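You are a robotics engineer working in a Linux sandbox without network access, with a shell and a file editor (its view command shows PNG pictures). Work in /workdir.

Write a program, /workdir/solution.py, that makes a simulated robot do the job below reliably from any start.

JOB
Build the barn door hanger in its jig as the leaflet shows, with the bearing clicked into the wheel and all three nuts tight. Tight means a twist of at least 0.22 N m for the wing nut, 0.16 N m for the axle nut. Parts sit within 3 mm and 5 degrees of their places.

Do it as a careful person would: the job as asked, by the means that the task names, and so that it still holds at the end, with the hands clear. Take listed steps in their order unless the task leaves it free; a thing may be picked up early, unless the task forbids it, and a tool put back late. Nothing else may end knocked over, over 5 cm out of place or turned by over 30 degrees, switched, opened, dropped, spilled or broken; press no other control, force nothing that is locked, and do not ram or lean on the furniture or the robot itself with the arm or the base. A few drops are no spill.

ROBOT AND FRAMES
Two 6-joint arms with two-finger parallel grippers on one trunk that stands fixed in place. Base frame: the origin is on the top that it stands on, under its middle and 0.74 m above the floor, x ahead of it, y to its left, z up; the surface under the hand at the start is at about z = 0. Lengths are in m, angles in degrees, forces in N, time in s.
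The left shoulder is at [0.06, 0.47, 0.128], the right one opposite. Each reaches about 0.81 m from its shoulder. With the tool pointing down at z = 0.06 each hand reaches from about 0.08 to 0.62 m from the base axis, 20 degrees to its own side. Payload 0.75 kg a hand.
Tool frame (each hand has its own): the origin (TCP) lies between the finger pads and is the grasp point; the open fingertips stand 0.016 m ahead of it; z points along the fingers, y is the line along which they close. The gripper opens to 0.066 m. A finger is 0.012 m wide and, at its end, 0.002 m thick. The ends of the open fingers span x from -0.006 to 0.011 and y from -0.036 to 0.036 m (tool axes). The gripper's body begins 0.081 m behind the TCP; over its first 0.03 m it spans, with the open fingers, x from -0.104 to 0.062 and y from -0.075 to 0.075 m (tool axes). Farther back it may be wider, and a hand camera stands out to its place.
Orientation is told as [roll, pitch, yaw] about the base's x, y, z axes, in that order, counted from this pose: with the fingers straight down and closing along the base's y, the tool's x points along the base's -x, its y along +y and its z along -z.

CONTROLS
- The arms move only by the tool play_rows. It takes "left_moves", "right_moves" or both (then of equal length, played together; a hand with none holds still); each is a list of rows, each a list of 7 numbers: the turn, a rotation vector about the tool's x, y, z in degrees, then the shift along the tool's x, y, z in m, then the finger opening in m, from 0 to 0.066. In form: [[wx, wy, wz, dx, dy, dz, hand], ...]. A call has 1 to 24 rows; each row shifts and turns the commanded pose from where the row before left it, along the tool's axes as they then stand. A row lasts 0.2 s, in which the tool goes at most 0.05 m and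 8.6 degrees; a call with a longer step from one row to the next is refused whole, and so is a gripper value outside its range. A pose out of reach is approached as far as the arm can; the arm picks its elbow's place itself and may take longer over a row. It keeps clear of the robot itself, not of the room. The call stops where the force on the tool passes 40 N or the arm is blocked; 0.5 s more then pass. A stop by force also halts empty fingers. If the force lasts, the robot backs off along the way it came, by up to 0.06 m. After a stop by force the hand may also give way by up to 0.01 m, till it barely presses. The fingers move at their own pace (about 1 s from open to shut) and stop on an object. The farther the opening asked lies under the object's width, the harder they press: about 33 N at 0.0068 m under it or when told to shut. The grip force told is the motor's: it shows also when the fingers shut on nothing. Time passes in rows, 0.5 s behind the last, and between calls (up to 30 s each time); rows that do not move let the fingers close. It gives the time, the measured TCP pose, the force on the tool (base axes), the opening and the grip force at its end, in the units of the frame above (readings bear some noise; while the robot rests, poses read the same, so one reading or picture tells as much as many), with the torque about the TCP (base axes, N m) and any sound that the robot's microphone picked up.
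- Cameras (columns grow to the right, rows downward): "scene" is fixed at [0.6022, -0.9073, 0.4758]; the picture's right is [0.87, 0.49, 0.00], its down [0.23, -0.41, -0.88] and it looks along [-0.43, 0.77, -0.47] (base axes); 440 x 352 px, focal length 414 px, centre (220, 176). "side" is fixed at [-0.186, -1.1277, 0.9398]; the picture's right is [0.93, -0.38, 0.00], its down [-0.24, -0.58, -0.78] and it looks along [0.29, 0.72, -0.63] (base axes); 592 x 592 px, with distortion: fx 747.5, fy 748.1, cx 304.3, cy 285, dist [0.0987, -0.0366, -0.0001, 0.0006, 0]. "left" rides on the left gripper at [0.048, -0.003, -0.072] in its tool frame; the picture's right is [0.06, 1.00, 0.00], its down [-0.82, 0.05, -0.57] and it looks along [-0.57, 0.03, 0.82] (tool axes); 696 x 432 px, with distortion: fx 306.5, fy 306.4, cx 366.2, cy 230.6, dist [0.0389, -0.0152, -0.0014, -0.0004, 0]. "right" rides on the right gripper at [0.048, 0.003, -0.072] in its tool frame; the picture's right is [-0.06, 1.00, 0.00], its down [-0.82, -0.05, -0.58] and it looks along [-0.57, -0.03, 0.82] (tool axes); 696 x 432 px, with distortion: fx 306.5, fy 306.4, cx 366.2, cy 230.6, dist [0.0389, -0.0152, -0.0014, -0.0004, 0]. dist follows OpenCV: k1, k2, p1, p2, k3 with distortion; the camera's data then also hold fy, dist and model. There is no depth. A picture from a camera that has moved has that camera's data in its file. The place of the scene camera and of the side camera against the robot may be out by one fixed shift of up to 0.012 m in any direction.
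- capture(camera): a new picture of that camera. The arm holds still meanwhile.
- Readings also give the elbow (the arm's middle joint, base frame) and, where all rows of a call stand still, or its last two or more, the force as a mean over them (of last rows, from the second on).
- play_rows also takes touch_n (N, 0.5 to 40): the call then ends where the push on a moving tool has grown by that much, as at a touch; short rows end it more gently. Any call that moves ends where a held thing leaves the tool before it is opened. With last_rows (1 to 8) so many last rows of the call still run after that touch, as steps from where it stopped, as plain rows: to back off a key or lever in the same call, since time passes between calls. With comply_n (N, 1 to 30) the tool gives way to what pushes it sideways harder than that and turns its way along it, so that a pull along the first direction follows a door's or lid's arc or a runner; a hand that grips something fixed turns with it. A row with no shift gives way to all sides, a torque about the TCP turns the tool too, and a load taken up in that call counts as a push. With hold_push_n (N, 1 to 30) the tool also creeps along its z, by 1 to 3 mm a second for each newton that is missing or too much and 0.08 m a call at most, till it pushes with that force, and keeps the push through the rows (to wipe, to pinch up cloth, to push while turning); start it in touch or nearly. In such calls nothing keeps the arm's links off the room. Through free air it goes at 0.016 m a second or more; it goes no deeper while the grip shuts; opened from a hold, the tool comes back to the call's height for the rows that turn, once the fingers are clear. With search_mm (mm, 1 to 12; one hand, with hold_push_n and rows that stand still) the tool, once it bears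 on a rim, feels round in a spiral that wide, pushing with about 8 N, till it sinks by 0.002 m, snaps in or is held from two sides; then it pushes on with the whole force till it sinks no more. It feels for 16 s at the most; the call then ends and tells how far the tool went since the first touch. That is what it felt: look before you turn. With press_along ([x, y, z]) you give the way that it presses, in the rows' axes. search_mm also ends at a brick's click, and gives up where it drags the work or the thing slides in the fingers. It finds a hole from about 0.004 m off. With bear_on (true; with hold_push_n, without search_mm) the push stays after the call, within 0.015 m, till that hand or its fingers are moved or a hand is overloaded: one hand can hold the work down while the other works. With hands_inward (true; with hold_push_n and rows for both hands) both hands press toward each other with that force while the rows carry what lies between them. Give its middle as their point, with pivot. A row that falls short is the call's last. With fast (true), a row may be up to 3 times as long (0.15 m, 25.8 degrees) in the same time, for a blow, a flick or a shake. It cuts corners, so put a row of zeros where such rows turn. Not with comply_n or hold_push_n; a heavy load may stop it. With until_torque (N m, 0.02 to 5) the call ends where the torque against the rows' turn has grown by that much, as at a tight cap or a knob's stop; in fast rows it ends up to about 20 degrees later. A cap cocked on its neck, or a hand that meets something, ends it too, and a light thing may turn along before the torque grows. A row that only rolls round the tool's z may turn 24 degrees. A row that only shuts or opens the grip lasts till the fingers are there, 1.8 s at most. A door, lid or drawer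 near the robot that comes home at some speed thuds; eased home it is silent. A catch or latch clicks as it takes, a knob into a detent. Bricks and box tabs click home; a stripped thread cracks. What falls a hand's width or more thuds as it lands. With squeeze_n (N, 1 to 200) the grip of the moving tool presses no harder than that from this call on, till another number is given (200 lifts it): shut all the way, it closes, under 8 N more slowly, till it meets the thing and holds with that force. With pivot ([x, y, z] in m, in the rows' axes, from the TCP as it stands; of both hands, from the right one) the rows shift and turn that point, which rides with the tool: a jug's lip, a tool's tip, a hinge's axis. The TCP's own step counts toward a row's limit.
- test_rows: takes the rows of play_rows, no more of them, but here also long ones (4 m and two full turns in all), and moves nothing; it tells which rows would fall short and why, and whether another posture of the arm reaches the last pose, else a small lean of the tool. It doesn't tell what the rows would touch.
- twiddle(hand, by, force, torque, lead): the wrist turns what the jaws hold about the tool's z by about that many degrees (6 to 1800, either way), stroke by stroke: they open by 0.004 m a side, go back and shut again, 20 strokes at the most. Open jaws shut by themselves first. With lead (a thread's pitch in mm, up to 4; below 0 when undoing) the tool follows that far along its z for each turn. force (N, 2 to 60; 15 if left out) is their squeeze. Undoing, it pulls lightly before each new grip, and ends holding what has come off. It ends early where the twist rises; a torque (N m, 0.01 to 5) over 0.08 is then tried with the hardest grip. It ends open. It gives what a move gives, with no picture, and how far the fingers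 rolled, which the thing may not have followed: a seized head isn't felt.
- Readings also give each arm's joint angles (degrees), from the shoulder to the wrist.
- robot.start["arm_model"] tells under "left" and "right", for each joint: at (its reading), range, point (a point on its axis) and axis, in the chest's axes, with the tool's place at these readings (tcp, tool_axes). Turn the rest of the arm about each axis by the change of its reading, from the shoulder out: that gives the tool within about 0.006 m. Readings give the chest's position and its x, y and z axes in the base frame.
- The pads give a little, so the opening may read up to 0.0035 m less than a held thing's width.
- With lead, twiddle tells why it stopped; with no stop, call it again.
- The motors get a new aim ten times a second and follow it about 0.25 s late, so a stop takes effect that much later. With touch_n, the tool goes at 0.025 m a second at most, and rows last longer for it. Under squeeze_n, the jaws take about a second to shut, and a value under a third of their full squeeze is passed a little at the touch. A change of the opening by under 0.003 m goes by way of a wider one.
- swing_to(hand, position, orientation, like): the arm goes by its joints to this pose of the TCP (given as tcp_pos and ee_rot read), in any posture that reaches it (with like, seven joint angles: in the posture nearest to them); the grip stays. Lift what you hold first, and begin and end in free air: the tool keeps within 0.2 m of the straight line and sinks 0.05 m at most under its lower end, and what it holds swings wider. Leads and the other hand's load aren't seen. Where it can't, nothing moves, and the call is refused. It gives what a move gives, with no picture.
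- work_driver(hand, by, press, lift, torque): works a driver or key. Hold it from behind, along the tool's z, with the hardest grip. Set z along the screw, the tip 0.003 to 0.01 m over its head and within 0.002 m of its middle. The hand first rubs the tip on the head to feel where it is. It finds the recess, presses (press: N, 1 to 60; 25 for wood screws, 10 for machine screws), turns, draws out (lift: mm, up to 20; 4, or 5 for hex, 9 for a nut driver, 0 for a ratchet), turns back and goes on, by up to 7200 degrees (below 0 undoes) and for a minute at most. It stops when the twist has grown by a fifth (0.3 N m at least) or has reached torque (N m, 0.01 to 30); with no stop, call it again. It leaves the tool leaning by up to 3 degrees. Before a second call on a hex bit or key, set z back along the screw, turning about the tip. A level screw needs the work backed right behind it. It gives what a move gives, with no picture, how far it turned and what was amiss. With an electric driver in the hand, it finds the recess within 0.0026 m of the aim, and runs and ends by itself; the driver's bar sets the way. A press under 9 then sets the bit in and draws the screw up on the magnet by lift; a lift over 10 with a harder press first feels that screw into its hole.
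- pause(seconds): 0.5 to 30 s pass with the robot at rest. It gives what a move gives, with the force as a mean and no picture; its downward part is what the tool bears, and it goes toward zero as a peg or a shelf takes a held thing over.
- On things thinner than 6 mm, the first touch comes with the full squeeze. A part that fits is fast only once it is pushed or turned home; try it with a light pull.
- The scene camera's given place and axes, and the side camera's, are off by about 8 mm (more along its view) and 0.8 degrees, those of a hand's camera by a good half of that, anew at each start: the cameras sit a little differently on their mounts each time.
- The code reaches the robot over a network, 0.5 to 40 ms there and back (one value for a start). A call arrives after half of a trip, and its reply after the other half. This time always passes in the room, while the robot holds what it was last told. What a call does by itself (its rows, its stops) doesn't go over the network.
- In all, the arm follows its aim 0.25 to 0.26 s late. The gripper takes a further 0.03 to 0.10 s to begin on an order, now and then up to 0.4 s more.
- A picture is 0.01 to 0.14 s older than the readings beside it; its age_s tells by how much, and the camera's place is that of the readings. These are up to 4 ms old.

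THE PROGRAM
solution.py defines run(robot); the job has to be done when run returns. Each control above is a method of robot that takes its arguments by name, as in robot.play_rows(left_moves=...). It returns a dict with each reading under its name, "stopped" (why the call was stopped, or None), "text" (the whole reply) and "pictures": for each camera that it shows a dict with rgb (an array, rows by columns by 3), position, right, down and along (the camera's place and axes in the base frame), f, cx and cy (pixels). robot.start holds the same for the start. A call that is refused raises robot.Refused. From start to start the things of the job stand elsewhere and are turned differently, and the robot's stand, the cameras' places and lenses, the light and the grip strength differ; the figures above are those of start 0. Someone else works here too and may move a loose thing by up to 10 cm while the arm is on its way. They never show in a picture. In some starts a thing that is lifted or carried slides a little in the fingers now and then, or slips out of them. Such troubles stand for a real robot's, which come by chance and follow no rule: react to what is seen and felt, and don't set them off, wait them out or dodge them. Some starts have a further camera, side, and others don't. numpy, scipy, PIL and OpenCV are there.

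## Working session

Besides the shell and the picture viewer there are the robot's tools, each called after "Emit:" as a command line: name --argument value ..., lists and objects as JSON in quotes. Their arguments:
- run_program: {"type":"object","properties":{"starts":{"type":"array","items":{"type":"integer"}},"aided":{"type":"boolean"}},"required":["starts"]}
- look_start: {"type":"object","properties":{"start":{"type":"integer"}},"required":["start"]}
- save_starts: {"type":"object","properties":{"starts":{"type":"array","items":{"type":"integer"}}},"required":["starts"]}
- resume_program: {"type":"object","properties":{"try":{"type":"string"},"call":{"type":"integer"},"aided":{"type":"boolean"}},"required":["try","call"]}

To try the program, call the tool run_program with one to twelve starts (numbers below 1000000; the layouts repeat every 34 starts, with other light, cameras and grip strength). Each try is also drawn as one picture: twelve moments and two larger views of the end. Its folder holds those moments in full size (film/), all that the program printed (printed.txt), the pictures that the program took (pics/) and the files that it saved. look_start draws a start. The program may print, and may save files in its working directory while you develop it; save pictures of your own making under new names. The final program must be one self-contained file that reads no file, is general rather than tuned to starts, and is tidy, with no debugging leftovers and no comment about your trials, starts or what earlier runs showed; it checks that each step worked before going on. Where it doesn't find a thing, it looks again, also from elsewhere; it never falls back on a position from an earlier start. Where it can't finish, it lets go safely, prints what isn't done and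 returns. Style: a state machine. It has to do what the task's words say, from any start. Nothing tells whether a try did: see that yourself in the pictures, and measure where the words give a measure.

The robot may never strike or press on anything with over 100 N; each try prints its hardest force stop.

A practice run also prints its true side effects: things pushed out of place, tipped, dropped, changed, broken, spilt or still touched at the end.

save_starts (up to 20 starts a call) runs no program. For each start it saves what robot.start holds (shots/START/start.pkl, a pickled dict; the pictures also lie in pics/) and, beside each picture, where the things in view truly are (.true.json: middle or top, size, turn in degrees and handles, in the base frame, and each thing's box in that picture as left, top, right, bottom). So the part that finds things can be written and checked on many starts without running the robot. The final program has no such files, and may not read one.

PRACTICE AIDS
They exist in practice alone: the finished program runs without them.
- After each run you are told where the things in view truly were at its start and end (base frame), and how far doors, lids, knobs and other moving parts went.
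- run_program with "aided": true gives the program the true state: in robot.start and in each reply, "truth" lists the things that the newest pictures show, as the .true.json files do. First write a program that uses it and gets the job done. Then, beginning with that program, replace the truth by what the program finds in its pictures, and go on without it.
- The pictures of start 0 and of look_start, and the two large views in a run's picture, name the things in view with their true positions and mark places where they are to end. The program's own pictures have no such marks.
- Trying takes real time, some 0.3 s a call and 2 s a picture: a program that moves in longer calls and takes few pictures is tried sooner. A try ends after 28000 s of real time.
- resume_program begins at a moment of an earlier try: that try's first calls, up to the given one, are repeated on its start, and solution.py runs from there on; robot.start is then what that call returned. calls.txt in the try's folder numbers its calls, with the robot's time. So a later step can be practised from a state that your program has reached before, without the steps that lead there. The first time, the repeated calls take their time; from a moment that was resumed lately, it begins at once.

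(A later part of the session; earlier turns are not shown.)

```bash
cd /workdir && sed -n 330,700p solution.py
```

```text
    def tubes(self, above=0.0):
        """Its shank and its narrower end, with heights counted from a given one."""
        radius, top = self.radius / MM, (self.top - above) / MM
        return (-1, radius, -99, top - 2.7), (-1, radius - 0.95, top - 2.7, top)


# The jig's frame lies on the bench under the strap's middle, with x toward the axle.
STUDS = (Stud(-104.3 * MM, 4 * MM, 51 * MM), Stud(-24.3 * MM, 4 * MM, 51 * MM), Stud(107.3 * MM, 5 * MM, 65 * MM))
STRAP_TOP = 17 * MM
POCKET = (129.5 * MM, 20.65 * MM)
FRAME = (150.5 * MM, 39.87 * MM)
BOARD = (160.2 * MM, 49.85 * MM)
JIG_HALF = (185 * MM, 50 * MM)
RIDGE_TOP = 13 * MM
BLOCK_HALF = (20 * MM, 30 * MM)
JIG_EDGES = np.vstack([rectangle(*POCKET, 16.7 * MM, 1),
                       rectangle(*FRAME, 16.7 * MM, -1, 0.3),
                       rectangle(*BOARD, 12 * MM, -1, 0.7)])
STILE_HOLES = (-20 * MM, 60 * MM)
STILE_HALF = (115 * MM, 26.9 * MM)
WING_CORNERS = ((7.8, 2.2), (13, 3.9), (19.2, 10.5), (19.2, 16.5), (17, 19.7), (11.3, 19.7), (6.7, 10))
WINGS = np.array([[(side * x, 1.5, z) for x, z in WING_CORNERS] for side in (1, -1)]) * MM
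WING_TIPS = 13.5 * MM       # their height over the wing nut's underside


def rims(*circles):
    """Outline of circles round the z axis, each given as radius and height in millimetres."""
    return np.vstack([circle(r * MM, z * MM, count=int(24 + 1.5 * r)) for r, z in circles])


def unhidden(outline, eye, tubes):
    """The points of an outline that an eye sees past tubes (inner and outer radius, bottom, top, in millimetres)."""
    places = outline[:, :3]
    rays = (eye - places) / (eye[2] - places[:, 2:])
    probes = places[:, None] / MM + rays[:, None] * np.arange(0.25, 50, 0.5)[:, None]
    radius, z = norm(probes[..., :2], axis=-1), probes[..., 2]
    hidden = np.zeros(len(outline), bool)
    for inner, outer, bottom, top in tubes:
        hidden |= ((inner < radius) & (radius < outer) & (bottom < z) & (z < top)).any(1)
    return outline[~hidden]


def wing_edges():
    return np.vstack([line([end * 12.5 * MM, side * 1.5 * MM, 19.3 * MM],
                           [end * 18 * MM, side * 1.5 * MM, 19.3 * MM], 6, weight=0.5)
                      for end in (-1, 1) for side in (-1, 1)])


@dataclass(frozen=True, eq=False)
class Kind:
    """A sort of part. Its frame lies in the middle of its underside."""
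    name: str
    radius: float
    height: float
    width: float
    tip: float              # height of the fingertips when they hold it
    ahead: float            # where its middle lies along the tool's x when it is held
    edges: np.ndarray
    tubes: tuple = ()

    @property
    def half(self):
        """Half the length and width of what it covers."""
        return STILE_HALF if self is STILE else (self.radius, self.width / 2)

    @property
    def face(self):
        """Height of the face round its hole."""
        return self.edges[0, 2]

    def girth(self, hold):
        """Its width between the fingers when it has this pose in the tool's frame."""
        return 2 * self.radius if self is WING_NUT and abs(hold[1, 0]) > 0.7 else self.width

    def balls(self, pose):
        """Centres and radii of balls that enclose the part."""
        length, width = self.half
        centres = lattice(span(length - width, width), [0], [self.height / 2])
        return np.c_[carry(pose, centres), np.full(len(centres), 1.3 * width)]

    def outline(self, view, pose, others=()):
        """The edges that a picture shows of the part at a pose, with other tubes on the same axis."""
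        return unhidden(self.edges, carry(inv(pose), view.pose[:3, 3]), self.tubes + others)

    def solid(self):
        """Points whose hull encloses the part."""
        if self is STILE:
            return lattice(span(STILE_HALF[0], 11.5 * MM), [-STILE_HALF[1], STILE_HALF[1]], [0, self.height])
        body = rims(*[(outer, z) for _, outer, *ends in self.tubes for z in ends])[:, :3]
        wings = lattice([-self.radius, self.radius], [-2 * MM, 2 * MM], [self.height / 2, self.height])
        return np.vstack([body, wings])


STILE = Kind("door stile", 118 * MM, 19 * MM, 54 * MM, 4 * MM, 3 * MM,
             np.vstack([rectangle(*STILE_HALF, 19 * MM, weight=0.5)]
                       + [circle(4.85 * MM, 19 * MM, x, polarity=1) for x in STILE_HOLES]))
WING_NUT = Kind("wing nut", 19.5 * MM, 20 * MM, 15.5 * MM, 3 * MM, 1 * MM,
                np.vstack([rims((4.25, 10), (7.1, 10), (4.25, 0), (7.9, 0)), wing_edges()]), ((4.25, 7.1, 0, 10),))
SPACER = Kind("spacer", 9 * MM, 10 * MM, 18 * MM, 3 * MM, 3 * MM,
              rims((5.4, 10), (9.3, 10), (5.4, 0), (9.3, 0)), ((5.4, 9.3, 0, 10),))
WHEEL = Kind("roller wheel", 30 * MM, 16 * MM, 60 * MM, 2 * MM, 3 * MM,
             rims((15.6, 16), (29.6, 16), (29.6, 0), (5.7, 9), (5.7, 0)), ((5.7, 29.6, 0, 9), (15.6, 29.6, 9, 16)))
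BEARING = Kind("ball bearing", 15 * MM, 9 * MM, 30 * MM, 4 * MM, 3 * MM,
               rims((5.65, 9), (7.25, 9), (13, 9), (15, 9), (5.65, 0), (15, 0)), ((5.65, 15, 0, 9),))
WASHER = Kind("washer", 11 * MM, 3 * MM, 22 * MM, -1.5 * MM, 3 * MM,
              rims((5.7, 3), (11, 3), (5.7, 0), (11, 0)), ((5.7, 11, 0, 3),))
AXLE_NUT = Kind("axle nut", 14.7 * MM, 14 * MM, 29.5 * MM, 3 * MM, 1 * MM,
                rims((5.55, 14), (14.5, 14), (5.55, 0), (14.8, 0)), ((5.55, 14.5, 0, 14),))


@dataclass(eq=False)
class Part:
    """A part that lies loose."""
    kind: Kind
    pose: np.ndarray


@dataclass(frozen=True, eq=False)
class Step:
    """One part of the leaflet's order, and its place in the jig."""
    name: str
    kind: Kind
    studs: tuple
    x: float
    seat: float             # height of its underside in the end
    let_go: float           # height at which the fingers let go of it
    lead: float = 0.0       # of a nut's thread
    twist: float = 0.0      # N m with which a nut is tightened

    @property
    def top(self):
        return STUDS[self.studs[0]].top


STEPS = (Step("door stile", STILE, (0, 1), STUDS[0].x - STILE_HOLES[0], 17 * MM, 19 * MM),
         Step("outer wing nut", WING_NUT, (0,), STUDS[0].x, 36 * MM, 36 * MM, 1.25 * MM, 0.5),
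         Step("inner wing nut", WING_NUT, (1,), STUDS[1].x, 36 * MM, 36 * MM, 1.25 * MM, 0.5),
         Step("spacer", SPACER, (2,), STUDS[2].x, 17 * MM, 20 * MM),
         Step("roller wheel", WHEEL, (2,), STUDS[2].x, 27 * MM, 30 * MM),
         Step("ball bearing", BEARING, (2,), STUDS[2].x, 36 * MM, 41.5 * MM),
         Step("washer", WASHER, (2,), STUDS[2].x, 45 * MM, 49.5 * MM),
         Step("axle nut", AXLE_NUT, (2,), STUDS[2].x, 48.5 * MM, 48.5 * MM, 1.5 * MM, 0.22))
FEWEST_TURNS = 4.5          # a nut that stops sooner cannot be on its seat


def stud_outline(view, jig, stud, foot=STRAP_TOP):
    """A stud's top, foot and flanks as a picture shows them."""
    eye = carry(inv(jig @ shift(stud.x)), view.pose[:3, 3])
    (_, radius, _, shoulder), (_, end, _, top) = stud.tubes()
    far_rim = rims((radius, shoulder))
    far_rim = far_rim[far_rim[:, :2] @ eye[:2] < 0]
    circles = np.vstack([rims((end, top)), circle(stud.radius, foot, weight=0.3), far_rim])
    parts = [unhidden(circles, eye, stud.tubes())]
    for side in (-1, 1):
        angle = np.arctan2(eye[1], eye[0]) + side * np.arccos(min(stud.radius / norm(eye[:2]), 1))
        flank = stud.radius * np.array([np.cos(angle), np.sin(angle)])
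        parts.append(line([*flank, shoulder * MM], [*flank, foot], 6))
    return np.vstack(parts) + stud.x * np.eye(8)[0]


def jig_outline(view, jig):
    return np.vstack([JIG_EDGES] + [stud_outline(view, jig, stud) for stud in STUDS])


def align_jig(view, jig, search=50 * MM, turn=6 * DEG, step=2 * MM):
    """Score and rough pose of the empty jig in a picture: a dark strap in a pale frame."""
    x, y = np.meshgrid(span(BOARD[0], step), span(BOARD[1], step))
    pocket = np.float32((abs(x) < POCKET[0]) & (abs(y) < POCKET[1]))
    best = (-np.inf, jig)
    for angle in span(turn, step / POCKET[0]):
        turned = jig @ spin(angle)
        tint, shown = view.plan(turned @ shift(z=STRAP_TOP), BOARD[0] + search, BOARD[1] + search, step, tints(view))
        shade = np.clip(tint[..., 0], -0.6, 0.3)
        score = (cv2.matchTemplate(np.float32((-shade - 0.2) * shown), pocket, cv2.TM_CCORR)
                 + cv2.matchTemplate(np.float32((shade - 0.1) * shown), 1 - pocket, cv2.TM_CCORR))
        row, column = np.array(np.unravel_index(score.argmax(), score.shape)) - np.array(score.shape) // 2
        best = max(best, (score.max(), turned @ shift(column * step, row * step)), key=lambda pair: pair[0])
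    return best[0] / pocket.size, best[1]


def fit_jig(view, jig):
    """Exact pose of the jig in a picture, from one that is right to a few millimetres."""
    pocket = fit(view, JIG_EDGES[:104], jig, doubt(6, 8, 2.5, 1.5), (14, 11, 8, 6))
    outline = jig_outline(view, pocket.pose)
    sides = fit(view, outline, pocket.pose, doubt(6, 8, 3, 2), (7, 5, 3))
    shifts = lattice(span(15 * MM, 0.5 * MM), [0], [0])
    along = shifts[match(view, outline[abs(outline[:, 3]) < 0.9], sides.pose, shifts, 1.5).argmax()]
    return fit(view, outline, sides.pose @ make_pose(along), doubt(6, 8, 3, 2), (5, 3, 2, 2))


def finger_corners(opening, side):
    """Corners of a finger's silhouette in the tool's frame: inner edge, tip, outer edge."""
    corners = np.array([[-21.35, 5.5, -39.3], [-1.35, -0.05, 15.7], [8.58, -0.05, 15.7],
                        [8.58, 1.77, 15.7], [14.58, 15.0, -14.3]]) * MM
    return (corners + [0, opening / 2, 0]) * [1, side, 1]


def fit_mount(picture, mount, opening):
    """Where a hand's camera truly sits in the tool's frame, from how it sees the fingers."""
    edges = []
    for side in (1, -1):
        corners = finger_corners(opening, side)
        for a, b, count in ((1, 0, 22), (2, 1, 6), (4, 3, 18)):
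            edges.append(line(*corners[[b, a][::side]], count, polarity=1))
    outline, view = np.vstack(edges), View(picture, mount)
    shifts = lattice(span(12 * MM, 1.2 * MM), span(12 * MM, 1.2 * MM), span(20 * MM, 2 * MM)) @ mount[:3, :3].T
    start = make_pose(shifts[match(view, outline, np.eye(4), shifts, blur=3).argmax()])
    return inv(fit(view, outline, start, doubt(10, 10, 0.4, 0.4), (10, 6, 3, 2)).pose) @ mount


def hide_fingers(view, tool, opening):
    for side in (1, -1):
        pixels = view.project(carry(tool, finger_corners(opening, side)))
        low = pixels[1] + 3 * (pixels[0] - pixels[1])
        view.hide(np.vstack([low, pixels[1:], pixels[4] + [side * 60, 8], pixels[4] + [side * 500, -10],
                             low + [side * 500, 0]]))


def wing_turn(view, pose, within=90 * DEG):
    """A wing nut's pose, turned so that its x runs along the wings."""
    return max((pose @ spin(angle) for angle in span(within, 2 * DEG)),
               key=lambda turned: match(view, wing_edges(), turned, np.zeros((1, 3)))[0])


def refine(view, kind, pose, search=6 * MM):
    """Exact pose of a part that lies level near the given pose."""
    size = view.pixel_size(pose[:3, 3])
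    for reach, step in ((search, max(size, search / 14)), (3 * size, size / 2)):
        shifts = lattice(span(reach, step), span(reach, step), [0])
        turns = [pose @ spin(a) for a in (span(4 * DEG, 0.5 * DEG) if kind is STILE else [0])]
        outline = kind.outline(view, pose)
        scores = np.array([match(view, outline, turned, shifts, max(0.8, 0.7 * step / size)) for turned in turns])
        turn, best = np.unravel_index(scores.argmax(), scores.shape)
        pose = turns[turn] @ make_pose(shifts[best])
        if kind is WING_NUT:
            pose = wing_turn(view, pose)
    return fit(view, kind.outline(view, pose), pose, doubt(3, 1, 0.1, 3 if kind in (STILE, WING_NUT) else 0.01), (2, 2))


def fit_stile(view, pose, search):
    """Exact pose of the stile in a close picture. Its sides tell its height and lean; the search runs along them."""
    sides = fit(view, STILE.edges[abs(STILE.edges[:, 1]) == STILE_HALF[1]], pose, doubt(4, 6, 3, 4), (18, 12, 7, 4))
    shifts = lattice(span(search, 0.3 * MM), [0], [0])
    along = shifts[match(view, STILE.edges, sides.pose, shifts, 1.2).argmax()]
    return fit(view, STILE.edges, sides.pose @ make_pose(along), doubt(3, 3, 1.5, 2), (4, 3, 2))


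def fit_toppled(view, point):
    """The best fit of a wing nut near a point that lies on both wing tips, or on its hub and one tip."""
    outline = np.vstack([line(a, b, 4) for wing in WINGS for a, b in zip(wing, np.roll(wing, 1, 0))])
    shifts, best = lattice(span(7 * MM, 1 * MM), span(7 * MM, 1 * MM), [0]), (-1, None)
    for (tilt, roll, z), yaw in product(((123, 0, 5), (88, 19, 7.7), (88, -19, 7.7)), np.arange(0, TURN, 8 * DEG)):
        pose = shift(*point[:2], z * MM) @ spin(yaw) @ pitch(tilt * DEG) @ spin((90 + roll) * DEG) @ shift(z=-WING_TIPS)
        scores = match(view, outline, pose, shifts @ pose[:3, :3], max(0.8, 0.7 * MM / view.pixel_size(point)))
        best = max(best, (scores.max(), make_pose(shifts[scores.argmax()]) @ pose), key=lambda pair: pair[0])
    return fit(view, outline, best[1], doubt(1.5, 1.5, 3, 3), (3, 2))


def refine_held(view, kind, tool, hold):
    """Exact pose of a part between the fingers, where it may have slid."""
    pose = tool @ hold
    if kind is STILE:
        return fit_stile(view, pose, 15 * MM)
    slides = lattice(span(5 * MM, 0.25 * MM), span(0.9 * MM, 0.3 * MM), span(6 * MM, 0.5 * MM))
    scores = match(view, kind.outline(view, pose), pose, slides @ hold[:3, :3]) * (1 - (slides[:, 2] / (15 * MM))**2)
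    pose = tool @ make_pose(slides[scores.argmax()]) @ hold
    if kind is WING_NUT:
        pose = wing_turn(view, pose, 30 * DEG)
    return fit(view, kind.outline(view, pose), pose, doubt(3, 0.1, 0.01, 5 if kind is WING_NUT else 0.01), (2, 2))


# ---------------------------------------------------------- finding things

def bench_colour(views):
    """The commonest colour between an arm and the middle of the bench, as it would be without overexposure."""
    between = shift(0.2, views[0].arm.shoulder[1] / 2)
    plans = [view.plan(between, 0.15, 0.2, 5 * MM, view.smooth(1.5)) for view in views]
    colours = np.vstack([colour[shown] for colour, shown in plans]) + 1
    red, _, blue = np.median(colours, 0)
    dimmer = colours[(0.75 * red < colours[:, 0]) & (colours[:, 0] < min(red, 247))]
    return np.float32(np.median(dimmer / dimmer[:, 2:], 0) * blue)


def unclipped(colour, bench):
    """A picture with the overexposed channels of bench and of white things restored."""
    blue, grey = colour[..., 2:], bench * np.float32([0.88, 1, 1.22])
    white = grey * np.maximum((colour / grey).max(-1, keepdims=True), 1.25)
    wood = (blue < 1.12 * bench[2]) * blue * bench / bench[2]
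    return np.where(colour > 249, np.maximum(colour, np.where(blue > 249, white, wood)), colour)


def tints(view):
    """Lightness, redness and blueness of each pixel against the bench round it."""
    if view.tints is None:
        ratio = np.log(unclipped(view.smooth(0.5), view.arm.bench) + 4) - np.log(view.arm.bench + 4)
        tint = np.dstack([ratio.mean(-1), ratio[..., 0] - ratio[..., 1], ratio[..., 2] - ratio[..., 1]])
        bare = np.float32((abs(tint) < [0.6, 0.05, 0.08]).all(-1) & (tint[..., 0] < 0.3) & (view.free > 0))
        total, count = (cv2.blur(cv2.blur(layer, (91, 91)), (61, 61)) for layer in (tint * bare[..., None], bare))
        view.tints = tint - total / (count[..., None] + 0.03)
    return view.tints


def colour_test(*ranges):
    """A test of how well tints keep to ranges of lightness, redness and blueness, from 0 to 1."""
    low, high = np.float32(ranges).T
    softness = np.float32([0.1, 0.025, 0.04])
    return lambda tint: np.exp(-np.square((tint - np.clip(tint, low, high)) / softness).sum(-1))


def either(*tests):
    return lambda tint: np.max([test(tint) for test in tests], 0)


def other_than(*tests):
    return lambda tint: 1 - either(*tests)(tint)


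ANY = (-9, 9)
BENCH = colour_test((-0.35, 0.3), (-0.04, 0.04), (-0.06, 0.06))
HOLE = colour_test((-9, -0.6), ANY, ANY)
SHADE = colour_test((-9, -0.12), ANY, ANY)
PALE = colour_test((0.14, 9), (-0.3, 0.02), ANY)
STEEL = colour_test((-0.35, 9), (-0.25, -0.06), (0.14, 0.4))
RIM = colour_test((-0.1, 9), (-0.25, 0.05), (0.05, 0.4))
WHITE = colour_test((0.12, 9), (-0.25, -0.06), (0.12, 0.4))
BLACK = colour_test((-2, -0.2), (-0.22, -0.06), (0.14, 0.4))
ORANGE = colour_test((-0.5, 0.5), (0.1, 0.9), (-0.6, 0.1))
WARM = colour_test((-0.5, 0.5), (-0.15, 0.9), (-0.6, 0.06))
BRASS = colour_test((-0.9, 0.6), (-0.2, 0.11), (-0.5, -0.15))
WALNUT = colour_test((-0.8, 0.05), (0.06, 0.2), (-0.03, 0.09))


@dataclass(frozen=True)
class Look:
    """How a part looks from above: rings (from and to in millimetres, colour), and the likeness it must reach."""
    kind: Kind
    par: float
    rings: tuple

    def likeness(self, tint, shown, step, turn=0.0):
        """For each cell of a plan, how well the rings fit round it. The stile's are rectangles."""
        length, scores = STILE_HALF[0] - STILE_HALF[1] if self.kind is STILE else 0, 1.0
        for inner, outer, test in self.rings:
            cells = np.stack(np.meshgrid(*[span(length + 1.4 * outer * MM, step)] * 2), -1) @ rot_z(turn)[:2, :2]
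            radius = ((abs(cells) - [length, 0]).max(-1) if length else norm(cells, axis=-1)) / MM
            ring = np.float32((inner <= radius) & (radius <= outer))
            hits, seen = (cv2.filter2D(np.float32(layer), -1, ring / ring.sum(), borderType=cv2.BORDER_CONSTANT)
                          for layer in (test(tint) * shown, shown))
            scores = scores * np.maximum(hits, 0) / np.maximum(seen, 0.95 if length else 0.6)
        return scores


STILE_LOOK = Look(STILE, 0.45, ((0, 24, WALNUT), (34, 44, other_than(WALNUT))))
TOPPLED_LOOK = Look(WING_NUT, 0.14, ((5, 17, STEEL), (22, 27, other_than(STEEL, BLACK))))
LOOKS = (Look(WING_NUT, 0.45, ((0, 3, HOLE), (5, 7, STEEL), (8.5, 10.5, SHADE), (11, 15, other_than(STEEL, BLACK)))),
         Look(SPACER, 0.7, ((0, 3.5, SHADE), (6.3, 8.6, WHITE), (11.5, 17, other_than(STEEL)))),
         Look(WHEEL, 0.72, ((8, 15, BLACK), (17, 28, BLACK), (33, 38, other_than(BLACK)))),
         Look(BEARING, 0.5, ((0, 3.5, HOLE), (8.7, 11.5, WARM), (13.2, 14.8, WHITE), (18, 23, other_than(STEEL)))),
         Look(BEARING, 0.5, ((0, 3.5, SHADE), (8.7, 11.5, ORANGE), (13.2, 14.8, RIM))),
         Look(WASHER, 0.55, ((0, 4, other_than(STEEL, HOLE)), (7, 10, STEEL), (13, 17, other_than(STEEL)))),
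         Look(WASHER, 0.55, ((0, 18, other_than(SHADE)), (7, 10, STEEL), (13, 20, PALE), (38, 44, other_than(PALE)))),
         Look(AXLE_NUT, 0.65, ((0, 3.5, HOLE), (7, 13, either(BRASS, PALE)), (17, 22, other_than(BRASS, PALE)))))


def bare_bench(view, half, step):
    """Which cells of a plan round the base show the bench's wood; paper is a little bluer."""
    tint, shown = view.plan(np.eye(4), half, half, step, tints(view))
    return shown & (BENCH(tint) > 0.5) & (tint[..., 2] < 0.045)


def find_jig(views):
```

```bash
cd /workdir && sed -n 700,1170p solution.py
```

```text
def find_jig(views):
    """The picture that shows the jig best, and the jig's rough pose in it, either way round."""
    found = [(*align_jig(view, levelled(view.pose, 0), 0.4, 90 * DEG, 7 * MM), view) for view in views]
    _, jig, view = max(found, key=lambda entry: entry[0])
    return view, align_jig(view, jig)[1]


def right_way_round(view, jig):
    """The jig's pose or its half turn, whichever has its studs where the picture shows them."""
    def score(pose):
        studs = np.vstack([stud_outline(view, pose, stud) for stud in STUDS])
        return match(view, studs, pose, lattice(span(3 * MM, 0.5 * MM), span(2 * MM, 0.5 * MM), [0])).max()

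    return max(jig, jig @ spin(np.pi), key=score)


def block_turn(view, pose):
    """The washer's pose turned so that its x runs along the ridge of the block under it."""
    outline = np.vstack([rectangle(20 * MM, 7 * MM, 0), rectangle(*BLOCK_HALF, -9 * MM)])
    shifts = lattice(span(2 * MM, 1 * MM), span(2 * MM, 1 * MM), [0])
    return max((pose @ spin(angle) for angle in span(90 * DEG, 2 * DEG)),
               key=lambda turned: match(view, outline, turned, shifts, 1.2).max())


def peaks(scores, par, middle, step):
    """Score and place of each local best in a plan's scores that reaches par."""
    cells = np.argwhere((scores >= cv2.dilate(scores, np.ones((15, 15)))) & (scores >= par))
    centre = np.array(scores.shape) // 2
    return [(scores[tuple(cell)], carry(middle, np.r_[(cell - centre)[::-1], 0] * step)) for cell in cells]


def hole_contrast(view, stile):
    """How much darker than the wood round it the paler of a stile's holes is, of those in view."""
    contrasts = []
    for x in STILE_HOLES:
        hole, wood = (view.project(carry(stile, circle(radius * MM, STILE.height, x)[:, :3])) for radius in (2, 8))
        if view.shows(wood).all():
            contrasts.append(lookup(tints(view), wood)[:, 0].mean() - lookup(tints(view), hole)[:, 0].mean())
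    return min(contrasts, default=0)


def stile_sightings(views, room):
    """Long patches of its colour, pieced together from all pictures, that have the stile's holes."""
    middle, step, par = shift(z=STILE.height), 6 * MM, room.rigour * STILE_LOOK.par
    tint, shown = map(np.array, zip(*[view.plan(middle, MAP_HALF, MAP_HALF, step, tints(view)) for view in views]))
    likeliest = np.argmax((WALNUT(tint) + 1) * shown, 0)
    plan = [layers[(likeliest, *np.indices(likeliest.shape))] for layers in (tint, shown)]
    patches = [(score, shift(*point[:2]) @ spin(turn)) for turn in np.arange(0, np.pi, 5 * DEG)
               for score, point in peaks(STILE_LOOK.likeness(*plan, step, turn), par, middle, step)]
    sightings = []
    for score, rough in sorted(patches, key=lambda patch: -patch[0])[:4]:
        view = max(views, key=lambda one: one.shows(one.project(carry(rough, STILE.edges[:, :3]))).mean()
                   - 100 * one.pixel_size(rough[:3, 3]))
        rough = room.resting_place(view, (rough @ middle)[:3, 3], STILE) @ spin(yaw_of(rough))
        for turn in (0, np.pi):
            pose = refine(view, STILE, rough @ spin(turn), 14 * MM).pose
            if hole_contrast(view, pose) > 0.25:
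                sightings.append((score + hole_contrast(view, pose), view, Part(STILE, levelled(pose, rough[2, 3]))))
    return sightings


def round_sightings(view, room, kinds):
    """Parts other than the stile that a picture seems to show on the jig or amid bare bench."""
    middle, step, sightings = levelled(view.pose, 10 * MM), 1.5 * MM, []
    plan = view.plan(middle, 0.55, 0.4, step, tints(view))
    mounted = [carry(room.jig, [done.x, 0, done.seat + done.kind.face]) for done in room.mounted[1:]]
    for look in (look for look in LOOKS if look.kind in kinds):
        par = room.rigour * look.par
        for score, point in peaks(look.likeness(*plan, step), par, middle, step):
            score *= np.interp(room.read_map(room.open, point[None])[0], [0, 0.04], [0.6, 1])
            pose = room.resting_place(view, point, look.kind)
            tint, shown = view.plan(make_pose(point), 0.05, 0.05, 5 * MM, tints(view))
            on_jig = room.surface(pose[:3, 3]) > 0
            loose = all(norm(view.behind(point, place[2]) - place) > 12 * MM for place in mounted)
            if loose and score >= par and (on_jig or BENCH(tint)[shown].mean() > 0.3):
                sightings.append((score - 100 * view.pixel_size(point) - 0.15 * on_jig, view, Part(look.kind, pose)))
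    return sightings


def turned_as_seen(view, part):
    """A part's pose with the turn that a picture shows, where that matters to the grasp."""
    if part.kind is WING_NUT:
        return wing_turn(view, part.pose)
    return block_turn(view, part.pose) if part.pose[2, 3] == RIDGE_TOP else part.pose


def find_parts(views, room, kinds):
    """The likeliest loose parts within reach, as many of each kind as are listed."""
    sightings = stile_sightings(views, room) if STILE in kinds else []
    for view in views:
        sightings += round_sightings(view, room, kinds)
    parts = []
    for _, view, part in sorted(sightings, key=lambda sighting: room.let_downs(sighting[2]) - sighting[0]):
        wanted = sum(other.kind is part.kind for other in parts) < kinds.count(part.kind) and room.let_downs(part) < 2
        if (wanted and all(apart(part.pose, other.pose) > 15 * MM for other in parts)
                and any(0.1 < arm.polar(part.pose @ FINGERS_DOWN)[1] < 0.75 for arm in room.arms)):
            parts.append(Part(part.kind, turned_as_seen(view, part)))
    return parts


def find_toppled(views, room):
    """A level pose under the wing tips of a wing nut that lies on its side, with x toward its top; or None."""
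    sightings = [(0.6, None)]
    for view in views:
        middle, step = levelled(view.pose, 7 * MM), 1.5 * MM
        plan = view.plan(middle, 0.4, 0.4, step, tints(view))
        for _, point in peaks(TOPPLED_LOOK.likeness(*plan, step), TOPPLED_LOOK.par, middle, step):
            if (room.gaps(point) > 0 and room.read_map(room.bare, point[None]) > -0.015
                    and room.read_map(room.open, point[None]) > 0.02):
                found = fit_toppled(view, point)
                faces = [(wing + wing.mean(0)) / 2 for wing in WINGS]
                steel = min(STEEL(lookup(tints(view), view.project(carry(found.pose, face)))).mean() for face in faces)
                tips, top = carry(found.pose, [0, 0, WING_TIPS]), found.pose[:2, 2]
                if steel > 0.4:
                    sightings.append((found.found.mean(), shift(*tips[:2]) @ spin(np.arctan2(top[1], top[0]))))
    return max(sightings, key=lambda sighting: sighting[0])[1]


def find_close(view, part, rigour):
    """Exact pose of a part in a close picture; None unless it lies near where it was."""
    kind, z = part.kind, part.pose[2, 3]
    if kind is STILE:
        found = fit_stile(view, refine(view, kind, part.pose, 30 * MM).pose, 30 * MM)
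        sure = found.support > 0.35 and hole_contrast(view, found.pose) > 0.35
        return levelled(found.pose, found.pose[2, 3]) if sure else None
    middle, step = part.pose @ shift(z=kind.face), 0.7 * MM
    plan = view.plan(middle, 70 * MM, 70 * MM, step, tints(view))
    seen = [peak for look in LOOKS if look.kind is kind
            for peak in peaks(look.likeness(*plan, step), 0.85 * rigour * look.par, middle, step)
            if norm(peak[1] - middle[:3, 3]) < 25 * MM]
    if not seen:
        return None
    point = max(seen, key=lambda peak: peak[0])[1]
    heights = (RIDGE_TOP, 0) if kind is WASHER and z in (RIDGE_TOP, 0) else (z,)
    turn = spin(yaw_of(part.pose))
    fits = {z: refine(view, kind, shift(*view.behind(point, z + kind.face)[:2], z) @ turn) for z in heights}
    z = max(fits, key=lambda height: fits[height].support)
    if fits[z].support < 0.2:
        return None
    pose = levelled(fits[z].pose, z)
    return block_turn(view, pose) if z == RIDGE_TOP else pose


def hide_mounted(view, jig, mounted):
    for done in mounted:
        view.hide_solid(carry(jig @ shift(done.x, 0, done.seat), done.kind.solid()))


def sight_studs(view, jig, step, mounted):
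    """The jig's pose in a close picture, made to fit a step's studs above all; None if they don't show."""
    free = view.free.copy()
    hide_mounted(view, jig, mounted)
    edges = fit(view, JIG_EDGES, jig, doubt(2, 1, 0.3, 0.3), (7, 5, 3, 2))
    view.free = free
    foot = max([STRAP_TOP] + [done.seat + done.kind.face for done in mounted if step.studs[0] in done.studs])
    outline = np.vstack([stud_outline(view, edges.pose, STUDS[i], foot) for i in step.studs])
    shifts = lattice(span(2.4 * MM, 0.2 * MM), span(2.4 * MM, 0.2 * MM), [0])
    scores = match(view, outline, edges.pose, shifts) * (1 - (norm(shifts, axis=1) / (6 * MM))**2)
    studs = fit(view, outline, edges.pose @ make_pose(shifts[scores.argmax()]), doubt(1, 0.05, 0.01, 0.01), (2, 2))
    return studs.pose if studs.support > 0.35 else edges.pose if edges.support > 0.4 else None


def shows_face(view, kind, pose, others):
    """Whether the face round a part's hole has its colour in a picture, where other tubes do not hide it."""
    inner, outer, test = next((look.rings[1] for look in LOOKS if look.kind is kind), STILE_LOOK.rings[0])
    face = rims(*[(radius, kind.face / MM) for radius in np.linspace(max(inner, 5), outer, 3)])
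    pixels = view.project(carry(pose, unhidden(face, carry(inv(pose), view.pose[:3, 3]), others)[:, :3]))
    shown = view.shows(pixels)
    return test(lookup(tints(view), pixels)) @ shown > 0.55 * shown.sum()


def fit_on_stud(view, seat, step):
    """The best fit of a round part or a wing nut, at any height from its seat to the stud's top."""
    kind, play = step.kind, span(0.6 * MM, 0.3 * MM)
    shifts, best = lattice(play, play, span(2 * MM, 0.5 * MM)), (-1, None, None)
    for height in np.arange(0, step.top - step.seat, 4 * MM):
        pose = seat @ shift(z=height)
        stud = STUDS[step.studs[0]].tubes(step.seat + height)
        scores = match(view, kind.outline(view, pose, stud), pose, shifts)
        best = max(best, (scores.max(), stud, pose @ make_pose(shifts[scores.argmax()])), key=lambda entry: entry[0])
    _, stud, pose = best
    if kind is WING_NUT:
        pose = wing_turn(view, pose)
    return fit(view, kind.outline(view, pose, stud), pose, doubt(0.3, 1, 0.01, 3 if kind is WING_NUT else 0.3), (2, 2))


def find_on_stud(view, jig, step):
    """The pose of a step's part on its studs, at whatever height, or None."""
    seat = jig @ shift(step.x, 0, step.seat)
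    found = fit_stile(view, seat, 1.5 * MM) if step.kind is STILE else fit_on_stud(view, seat, step)
    height = (inv(jig) @ found.pose)[2, 3]
    sure = (found.support > (0.4 if step.kind is STILE else 0.2) and height > step.seat - 5 * MM
            and shows_face(view, step.kind, found.pose, STUDS[step.studs[0]].tubes(height)))
    return found.pose if sure else None


# -------------------------------------------------------------------- arms

class Trouble(Exception):
    """A step did not go as planned."""


OPEN = 0.066


class Arm:
    """One arm with its camera. Poses are true ones: the readings with the joints' errors taken out."""

    ERROR_DOUBT = np.r_[np.array([1.5, 1, 1, 3, 2, 2, 0.4, 0.4]) * DEG, 1.5 * MM]

    def __init__(self, robot, side):
        self.robot, self.side = robot, side
        self.inward = 1 if side == "right" else -1
        self.shoulder = np.array(robot.start["arm_model"][side]["point"][1]) + robot.start["chest position"]
        self.errors = np.zeros(9)   # offsets of the joints, two sags and a height
        self.grip = OPEN            # the opening that is asked for
        self.slack = np.zeros(6)    # how far each joint's command leads it
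        self.heard = ""
        self.bench = None           # the bench's colour in this hand's camera
        self.read(robot.start)
        self.command = self.command_for(self.joints)
        picture = robot.start["pictures"][side]
        self.mount = fit_mount(picture, inv(self.told) @ camera_pose(picture), self.opening)

    def read(self, reply):
        self.reply = {key: value for key, value in reply.items() if key != "pictures"}
        turn = Rotation.from_euler("xyz", self.reading("ee_rot"), degrees=True).as_matrix()
        self.told = make_pose(self.reading("tcp_pos"), turn) @ FINGERS_DOWN
        self.joints = inverse(self.shoulder, self.told)

    def reading(self, name):
        return np.array(self.reply[f"{self.side}_{name}"], float)

    @property
    def opening(self):
        return float(self.reading("opening"))

    @property
    def push(self):
        return self.reading("contact_force")[2]

    @property
    def pose(self):
        return self.true_pose(self.joints, self.errors)

    @staticmethod
    def joint_errors(joints, errors):
        """Fixed offsets of the six joints, and the sag of shoulder and elbow."""
        forearm = np.sin(joints[1] + joints[2])
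        whole_arm = 0.7 * np.sin(joints[1] + 0.2) + 0.5 * forearm
        return errors[:6] + [0, errors[6] * whole_arm, errors[7] * forearm, 0, 0, 0]

    def true_pose(self, joints, errors):
        return shift(z=errors[8]) @ forward(self.shoulder, joints + self.joint_errors(joints, errors))

    def joints_for(self, pose):
        joints = inverse(self.shoulder, shift(z=-self.errors[8]) @ pose)
        return joints - self.joint_errors(joints - self.errors[:6], self.errors)

    def stretch(self, pose):
        """Distance of the wrist from the shoulder."""
        return norm(pose[:3, 3] - pose[:3, 2] * HAND - self.shoulder)

    def heading(self, pose):
        offset = pose[:2, 3] - self.shoulder[:2]
        return np.arctan2(offset[1], offset[0])

    def polar(self, pose):
        """A tool pose as heading and radius about the shoulder, height, roll, and lean about two axes."""
        local = spin(-self.heading(pose)) @ shift(*-self.shoulder[:2]) @ pose @ FINGERS_DOWN
        lean = np.cross([0, 0, 1], local[:3, 2]) / np.sinc(lean_of(local) / np.pi)
        roll = -yaw_of(from_step([0, 0, 0, *-lean]) @ local)
        return np.array([self.heading(pose), local[0, 3], local[2, 3], roll, *lean[:2]])

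    def from_polar(self, heading, radius, z, roll=0.0, lean_x=0.0, lean_y=0.0):
        return (shift(*self.shoulder[:2]) @ spin(heading) @ from_step([radius, 0, z, lean_x, lean_y, 0])
                @ spin(-roll) @ FINGERS_DOWN)

    def reach(self, joints):
        return norm(forward(self.shoulder, joints)[:2, 3] - self.shoulder[:2])

    def command_for(self, joints):
        """The commanded pose under which the arm's weight brings it to rest at these joint readings."""
        droop = np.array([0, 2.7 * self.reach(joints), 0.5 * np.sin(joints[1] + joints[2]), 0, 0.1, 0]) * DEG
        return forward(self.shoulder, joints - droop)

    def friction_band(self, joints):
        """How far each joint's command must lead before the joint moves."""
        return np.array([0.2, 0.05 + 1.25 * self.reach(joints), 0.4, 0.15, 0.08, 0.15]) * DEG

    def rows(self, poses):
        rows = []
        for before, after in zip(poses, poses[1:]):
            step = to_step(inv(before) @ after)
            if norm(step[:3]) > 0.049 or norm(step[3:]) > 8.5 * DEG:
                rows += self.rows([before, before @ from_step(step / 2), after])
            else:
                rows.append([*(step[3:] / DEG), *step[:3], self.grip])
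        return rows

    def allows(self, poses):
        """Asks the robot whether the arm gets through these poses without meeting the robot itself."""
        some = [poses[i] for i in np.unique(np.linspace(0, len(poses) - 1, 22).round().astype(int))]
        aims = [self.command] + [self.command_for(self.joints_for(pose)) for pose in some]
        steps = [to_step(inv(before) @ after) for before, after in zip(aims, aims[1:])]
        rows = np.array([[*(step[3:] / DEG), *step[:3], self.grip] for step in steps]).tolist()
        return "every row is in reach" in self.robot.test_rows(**{f"{self.side}_moves": rows})["text"]

    def play(self, rows, **options):
        """Plays rows; returns why they were stopped, if they were."""
        for first in range(0, len(rows), 24):
            some = np.array(rows[first:first + 24], float)
            self.read(self.robot.play_rows(**{f"{self.side}_moves": some.tolist()}, **options))
            self.heard += str(self.reply.get("heard") or "")
            for row in some:
                self.command = self.command @ from_step([*row[3:6], *row[:3] * DEG])
            if self.reply["stopped"] or "hold_push_n" in options or "out of reach" in self.reply["text"]:
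                self.command, self.slack = self.command_for(self.joints), np.zeros(6)
                return self.reply["stopped"]
        return None

    def play_through(self, rows, **options):
        stopped = self.play(rows, **options)
        if stopped:
            raise Trouble(stopped)

    def shift_row(self, change=(0, 0, 0)):
        """A row that shifts the command by a vector given in the base's axes."""
        return [0, 0, 0, *(self.pose[:3, :3].T @ change), self.grip]

    def follow(self, poses, pace=0.04):
        """Moves through poses, each joint's aim leading by its friction. Short moves keep any further lead."""
        way = [self.joints] + [self.joints_for(pose) for pose in poses]
        further = wrap(inverse(self.shoulder, self.command)
                       - inverse(self.shoulder, self.command_for(self.joints + self.slack))) * (len(poses) < 5)
        aims, lead = [self.command], self.slack
        for before, after in zip(way, way[1:]):
            lead = np.where(abs(after - before) > 0.04 * DEG, np.sign(after - before) * self.friction_band(after), lead)
            step = to_step(inv(forward(self.shoulder, before)) @ forward(self.shoulder, after))
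            turn = max(norm(step[3:]), abs(after - before).max() / 2)
            count = int(max(norm(step[:3]) / pace, turn / (7.8 * DEG))) + 1
            aims += [self.command_for(joints + lead + further) for joints in np.linspace(before, after, count + 1)[1:]]
        self.play_through(self.rows(aims))
        band, last = self.friction_band(self.joints), self.joints - way[-2]
        rest = np.clip(lead + way[-1] - self.joints, -band, band)
        self.slack = np.where(abs(last) > 0.15 * DEG, np.sign(last) * band, rest)

    def move(self, pose, pace=0.03):
        """Moves the tool in a straight line."""
        start = self.pose
        step = to_step(inv(start) @ pose)
        count = int(max(norm(step[:3]) / 0.03, norm(step[3:]) / (15 * DEG))) + 1
        self.follow([start @ from_step(step * k / count) for k in range(1, count + 1)], pace)

    def rise(self, height, pace=0.02):
        if height > 1 * MM:
            self.move(shift(z=height) @ self.pose, pace)

    def nudge(self, change):
        """Shifts the tool a little without turning its command, allowing for the slack of each joint."""
        start, band = self.joints, self.friction_band(self.joints)
        slope = np.array([to_step(inv(self.told) @ forward(self.shoulder, start + d))
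                          for d in np.eye(6) * 1e-6]).T / 1e-6
        per_shift = inv(slope)[:, :3]
        wanted = self.pose[:3, :3].T @ change
        aim = wanted.copy()
        for _ in range(40):
            lead = self.slack + per_shift @ aim
            aim += 0.5 * (wanted - slope[:3] @ (lead - np.clip(lead, -band, band)))
        aim = wanted + np.clip(aim - wanted, -14 * MM, 14 * MM)
        self.play_through([[0, 0, 0, *aim, self.grip]])
        self.slack = np.clip(self.slack + per_shift @ aim - (self.joints - start), -band, band)

    def settle(self, place, within=1.3 * MM):
        """Nudges the tool through free air till it is that near to a place along each of its own axes."""
        for _ in range(5):
            miss = carry(inv(self.pose), place)
            if (abs(miss) < within).all():
                return
            self.nudge(self.pose[:3, :3] @ np.clip(0.7 * miss * (abs(miss) > within / 2), -4 * MM, 4 * MM))

    def relax(self):
        """Takes the lead off the joints, so that the tool does not creep on."""
        relaxed = forward(self.shoulder, inverse(self.shoulder, self.command) - self.slack)
        self.play_through(self.rows([self.command, relaxed]))
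        self.slack = np.zeros(6)

    def sink(self, place, stride=8 * MM, gently=0.0, load=5, steer=2 * MM):
        """Goes on down to a place in ever smaller steps, steering sideways; False if something bears it first."""
        free = self.push
        for count in range(40):
            miss = place - self.pose[:3, 3]
            if miss[2] > -0.6 * MM:
                return True
            drop = np.clip(-0.5 * (miss[2] + gently), 1.2 * MM, stride)
            self.nudge(np.r_[np.clip(0.75 * miss[:2], -steer, steer), -drop])
            if count < 2 and (place - self.pose[:3, 3] - miss)[2] > 0.75 * drop:
                free = max(free, self.push)
            if self.push > max(free, 3) + load:
                return False
        return False

    def ease(self, distance=2.5 * MM):
        """Takes the push off by raising the command; the joints' friction keeps the tool where it is."""
        self.play_through([self.shift_row([0, 0, distance])])

        self.grip = float(np.clip(opening, 0, OPEN))
        self.play([self.shift_row()] * 2)

    def holds(self, width):
        return -4 * MM < self.opening - width < 2 * MM

    def look(self):
        """A picture of this hand's camera, taken at rest, with the fingers masked."""
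        self.play([self.shift_row()])
        picture = self.robot.capture(camera=self.side)["pictures"][self.side]
        view = View(picture, self.pose @ self.mount)
        view.arm, view.joints = self, self.joints
        hide_fingers(view, self.pose, self.opening)
        return view

    def correct(self, view):
        """Gives an earlier picture the camera pose that the newest calibration makes of it."""
        view.pose = self.true_pose(view.joints, self.errors) @ self.mount


class Calibration:
    """Finds the jig's pose and both arms' joint errors from all sightings of the jig."""

    def __init__(self, arms, jig):
        self.arms, self.jig, self.sightings = arms, jig, []

    def add(self, view, found):
        """Notes a fit of the jig in a picture."""
        noise = np.diag(doubt(0.5, 0.5, 0.12, 0.12)**2)
        spread = inv(found.information + np.diag(doubt(100, 100, 30, 30)**-2)) + noise
        if not self.sightings:
            self.jig = levelled(found.pose, 0)
        seen = view.arm.mount @ inv(view.pose) @ found.pose
        self.sightings.append((view.arm, view.joints, seen, np.linalg.cholesky(inv(spread)).T))

    def solve(self):
        def unpack(values):
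            errors = {arm: values[3 + 9 * i:12 + 9 * i] for i, arm in enumerate(self.arms)}
            return shift(*values[:2]) @ spin(values[2]), errors

        def misses(values):
            jig, errors = unpack(values)
            return np.array([scale @ to_step(inv(arm.true_pose(joints, errors[arm]) @ seen) @ jig)
                             for arm, joints, seen, scale in self.sightings])

        values = np.concatenate([self.jig[:2, 3], [yaw_of(self.jig)]] + [arm.errors for arm in self.arms])
        prior = np.r_[0, 0, 0, np.tile(Arm.ERROR_DOUBT**-2, len(self.arms))]
        error = misses(values)
        slope = np.array([(misses(values + d) - error).ravel() for d in np.eye(len(values)) * 1e-6]).T / 1e-6
        for tolerance in (1e6, 100, 10, 4, 4):
            weight = np.repeat(1 / (1 + (error**2).mean(1) / tolerance), 6)
            values = values - np.linalg.solve(slope.T @ (slope * weight[:, None]) + np.diag(prior),
                                              slope.T @ (weight * error.ravel()) + prior * values)
            error = misses(values)
        self.jig, errors = unpack(values)
        for arm in self.arms:
            arm.errors = errors[arm]


# ------------------------------------------------- the room and ways in it

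POLE = np.array([[0.005, 0, 0.03], [-0.17, 0, 0.5]])
FINGER_BALLS = np.array([[0, 0, -0.04, 0.03], [0, 0.035, 0, 0.02], [0, -0.035, 0, 0.02]])
HAND_BALLS = np.array([[0, 0.04, -0.1, 0.037], [0, -0.04, -0.1, 0.037], [0.03, 0, -0.095, 0.033],
```

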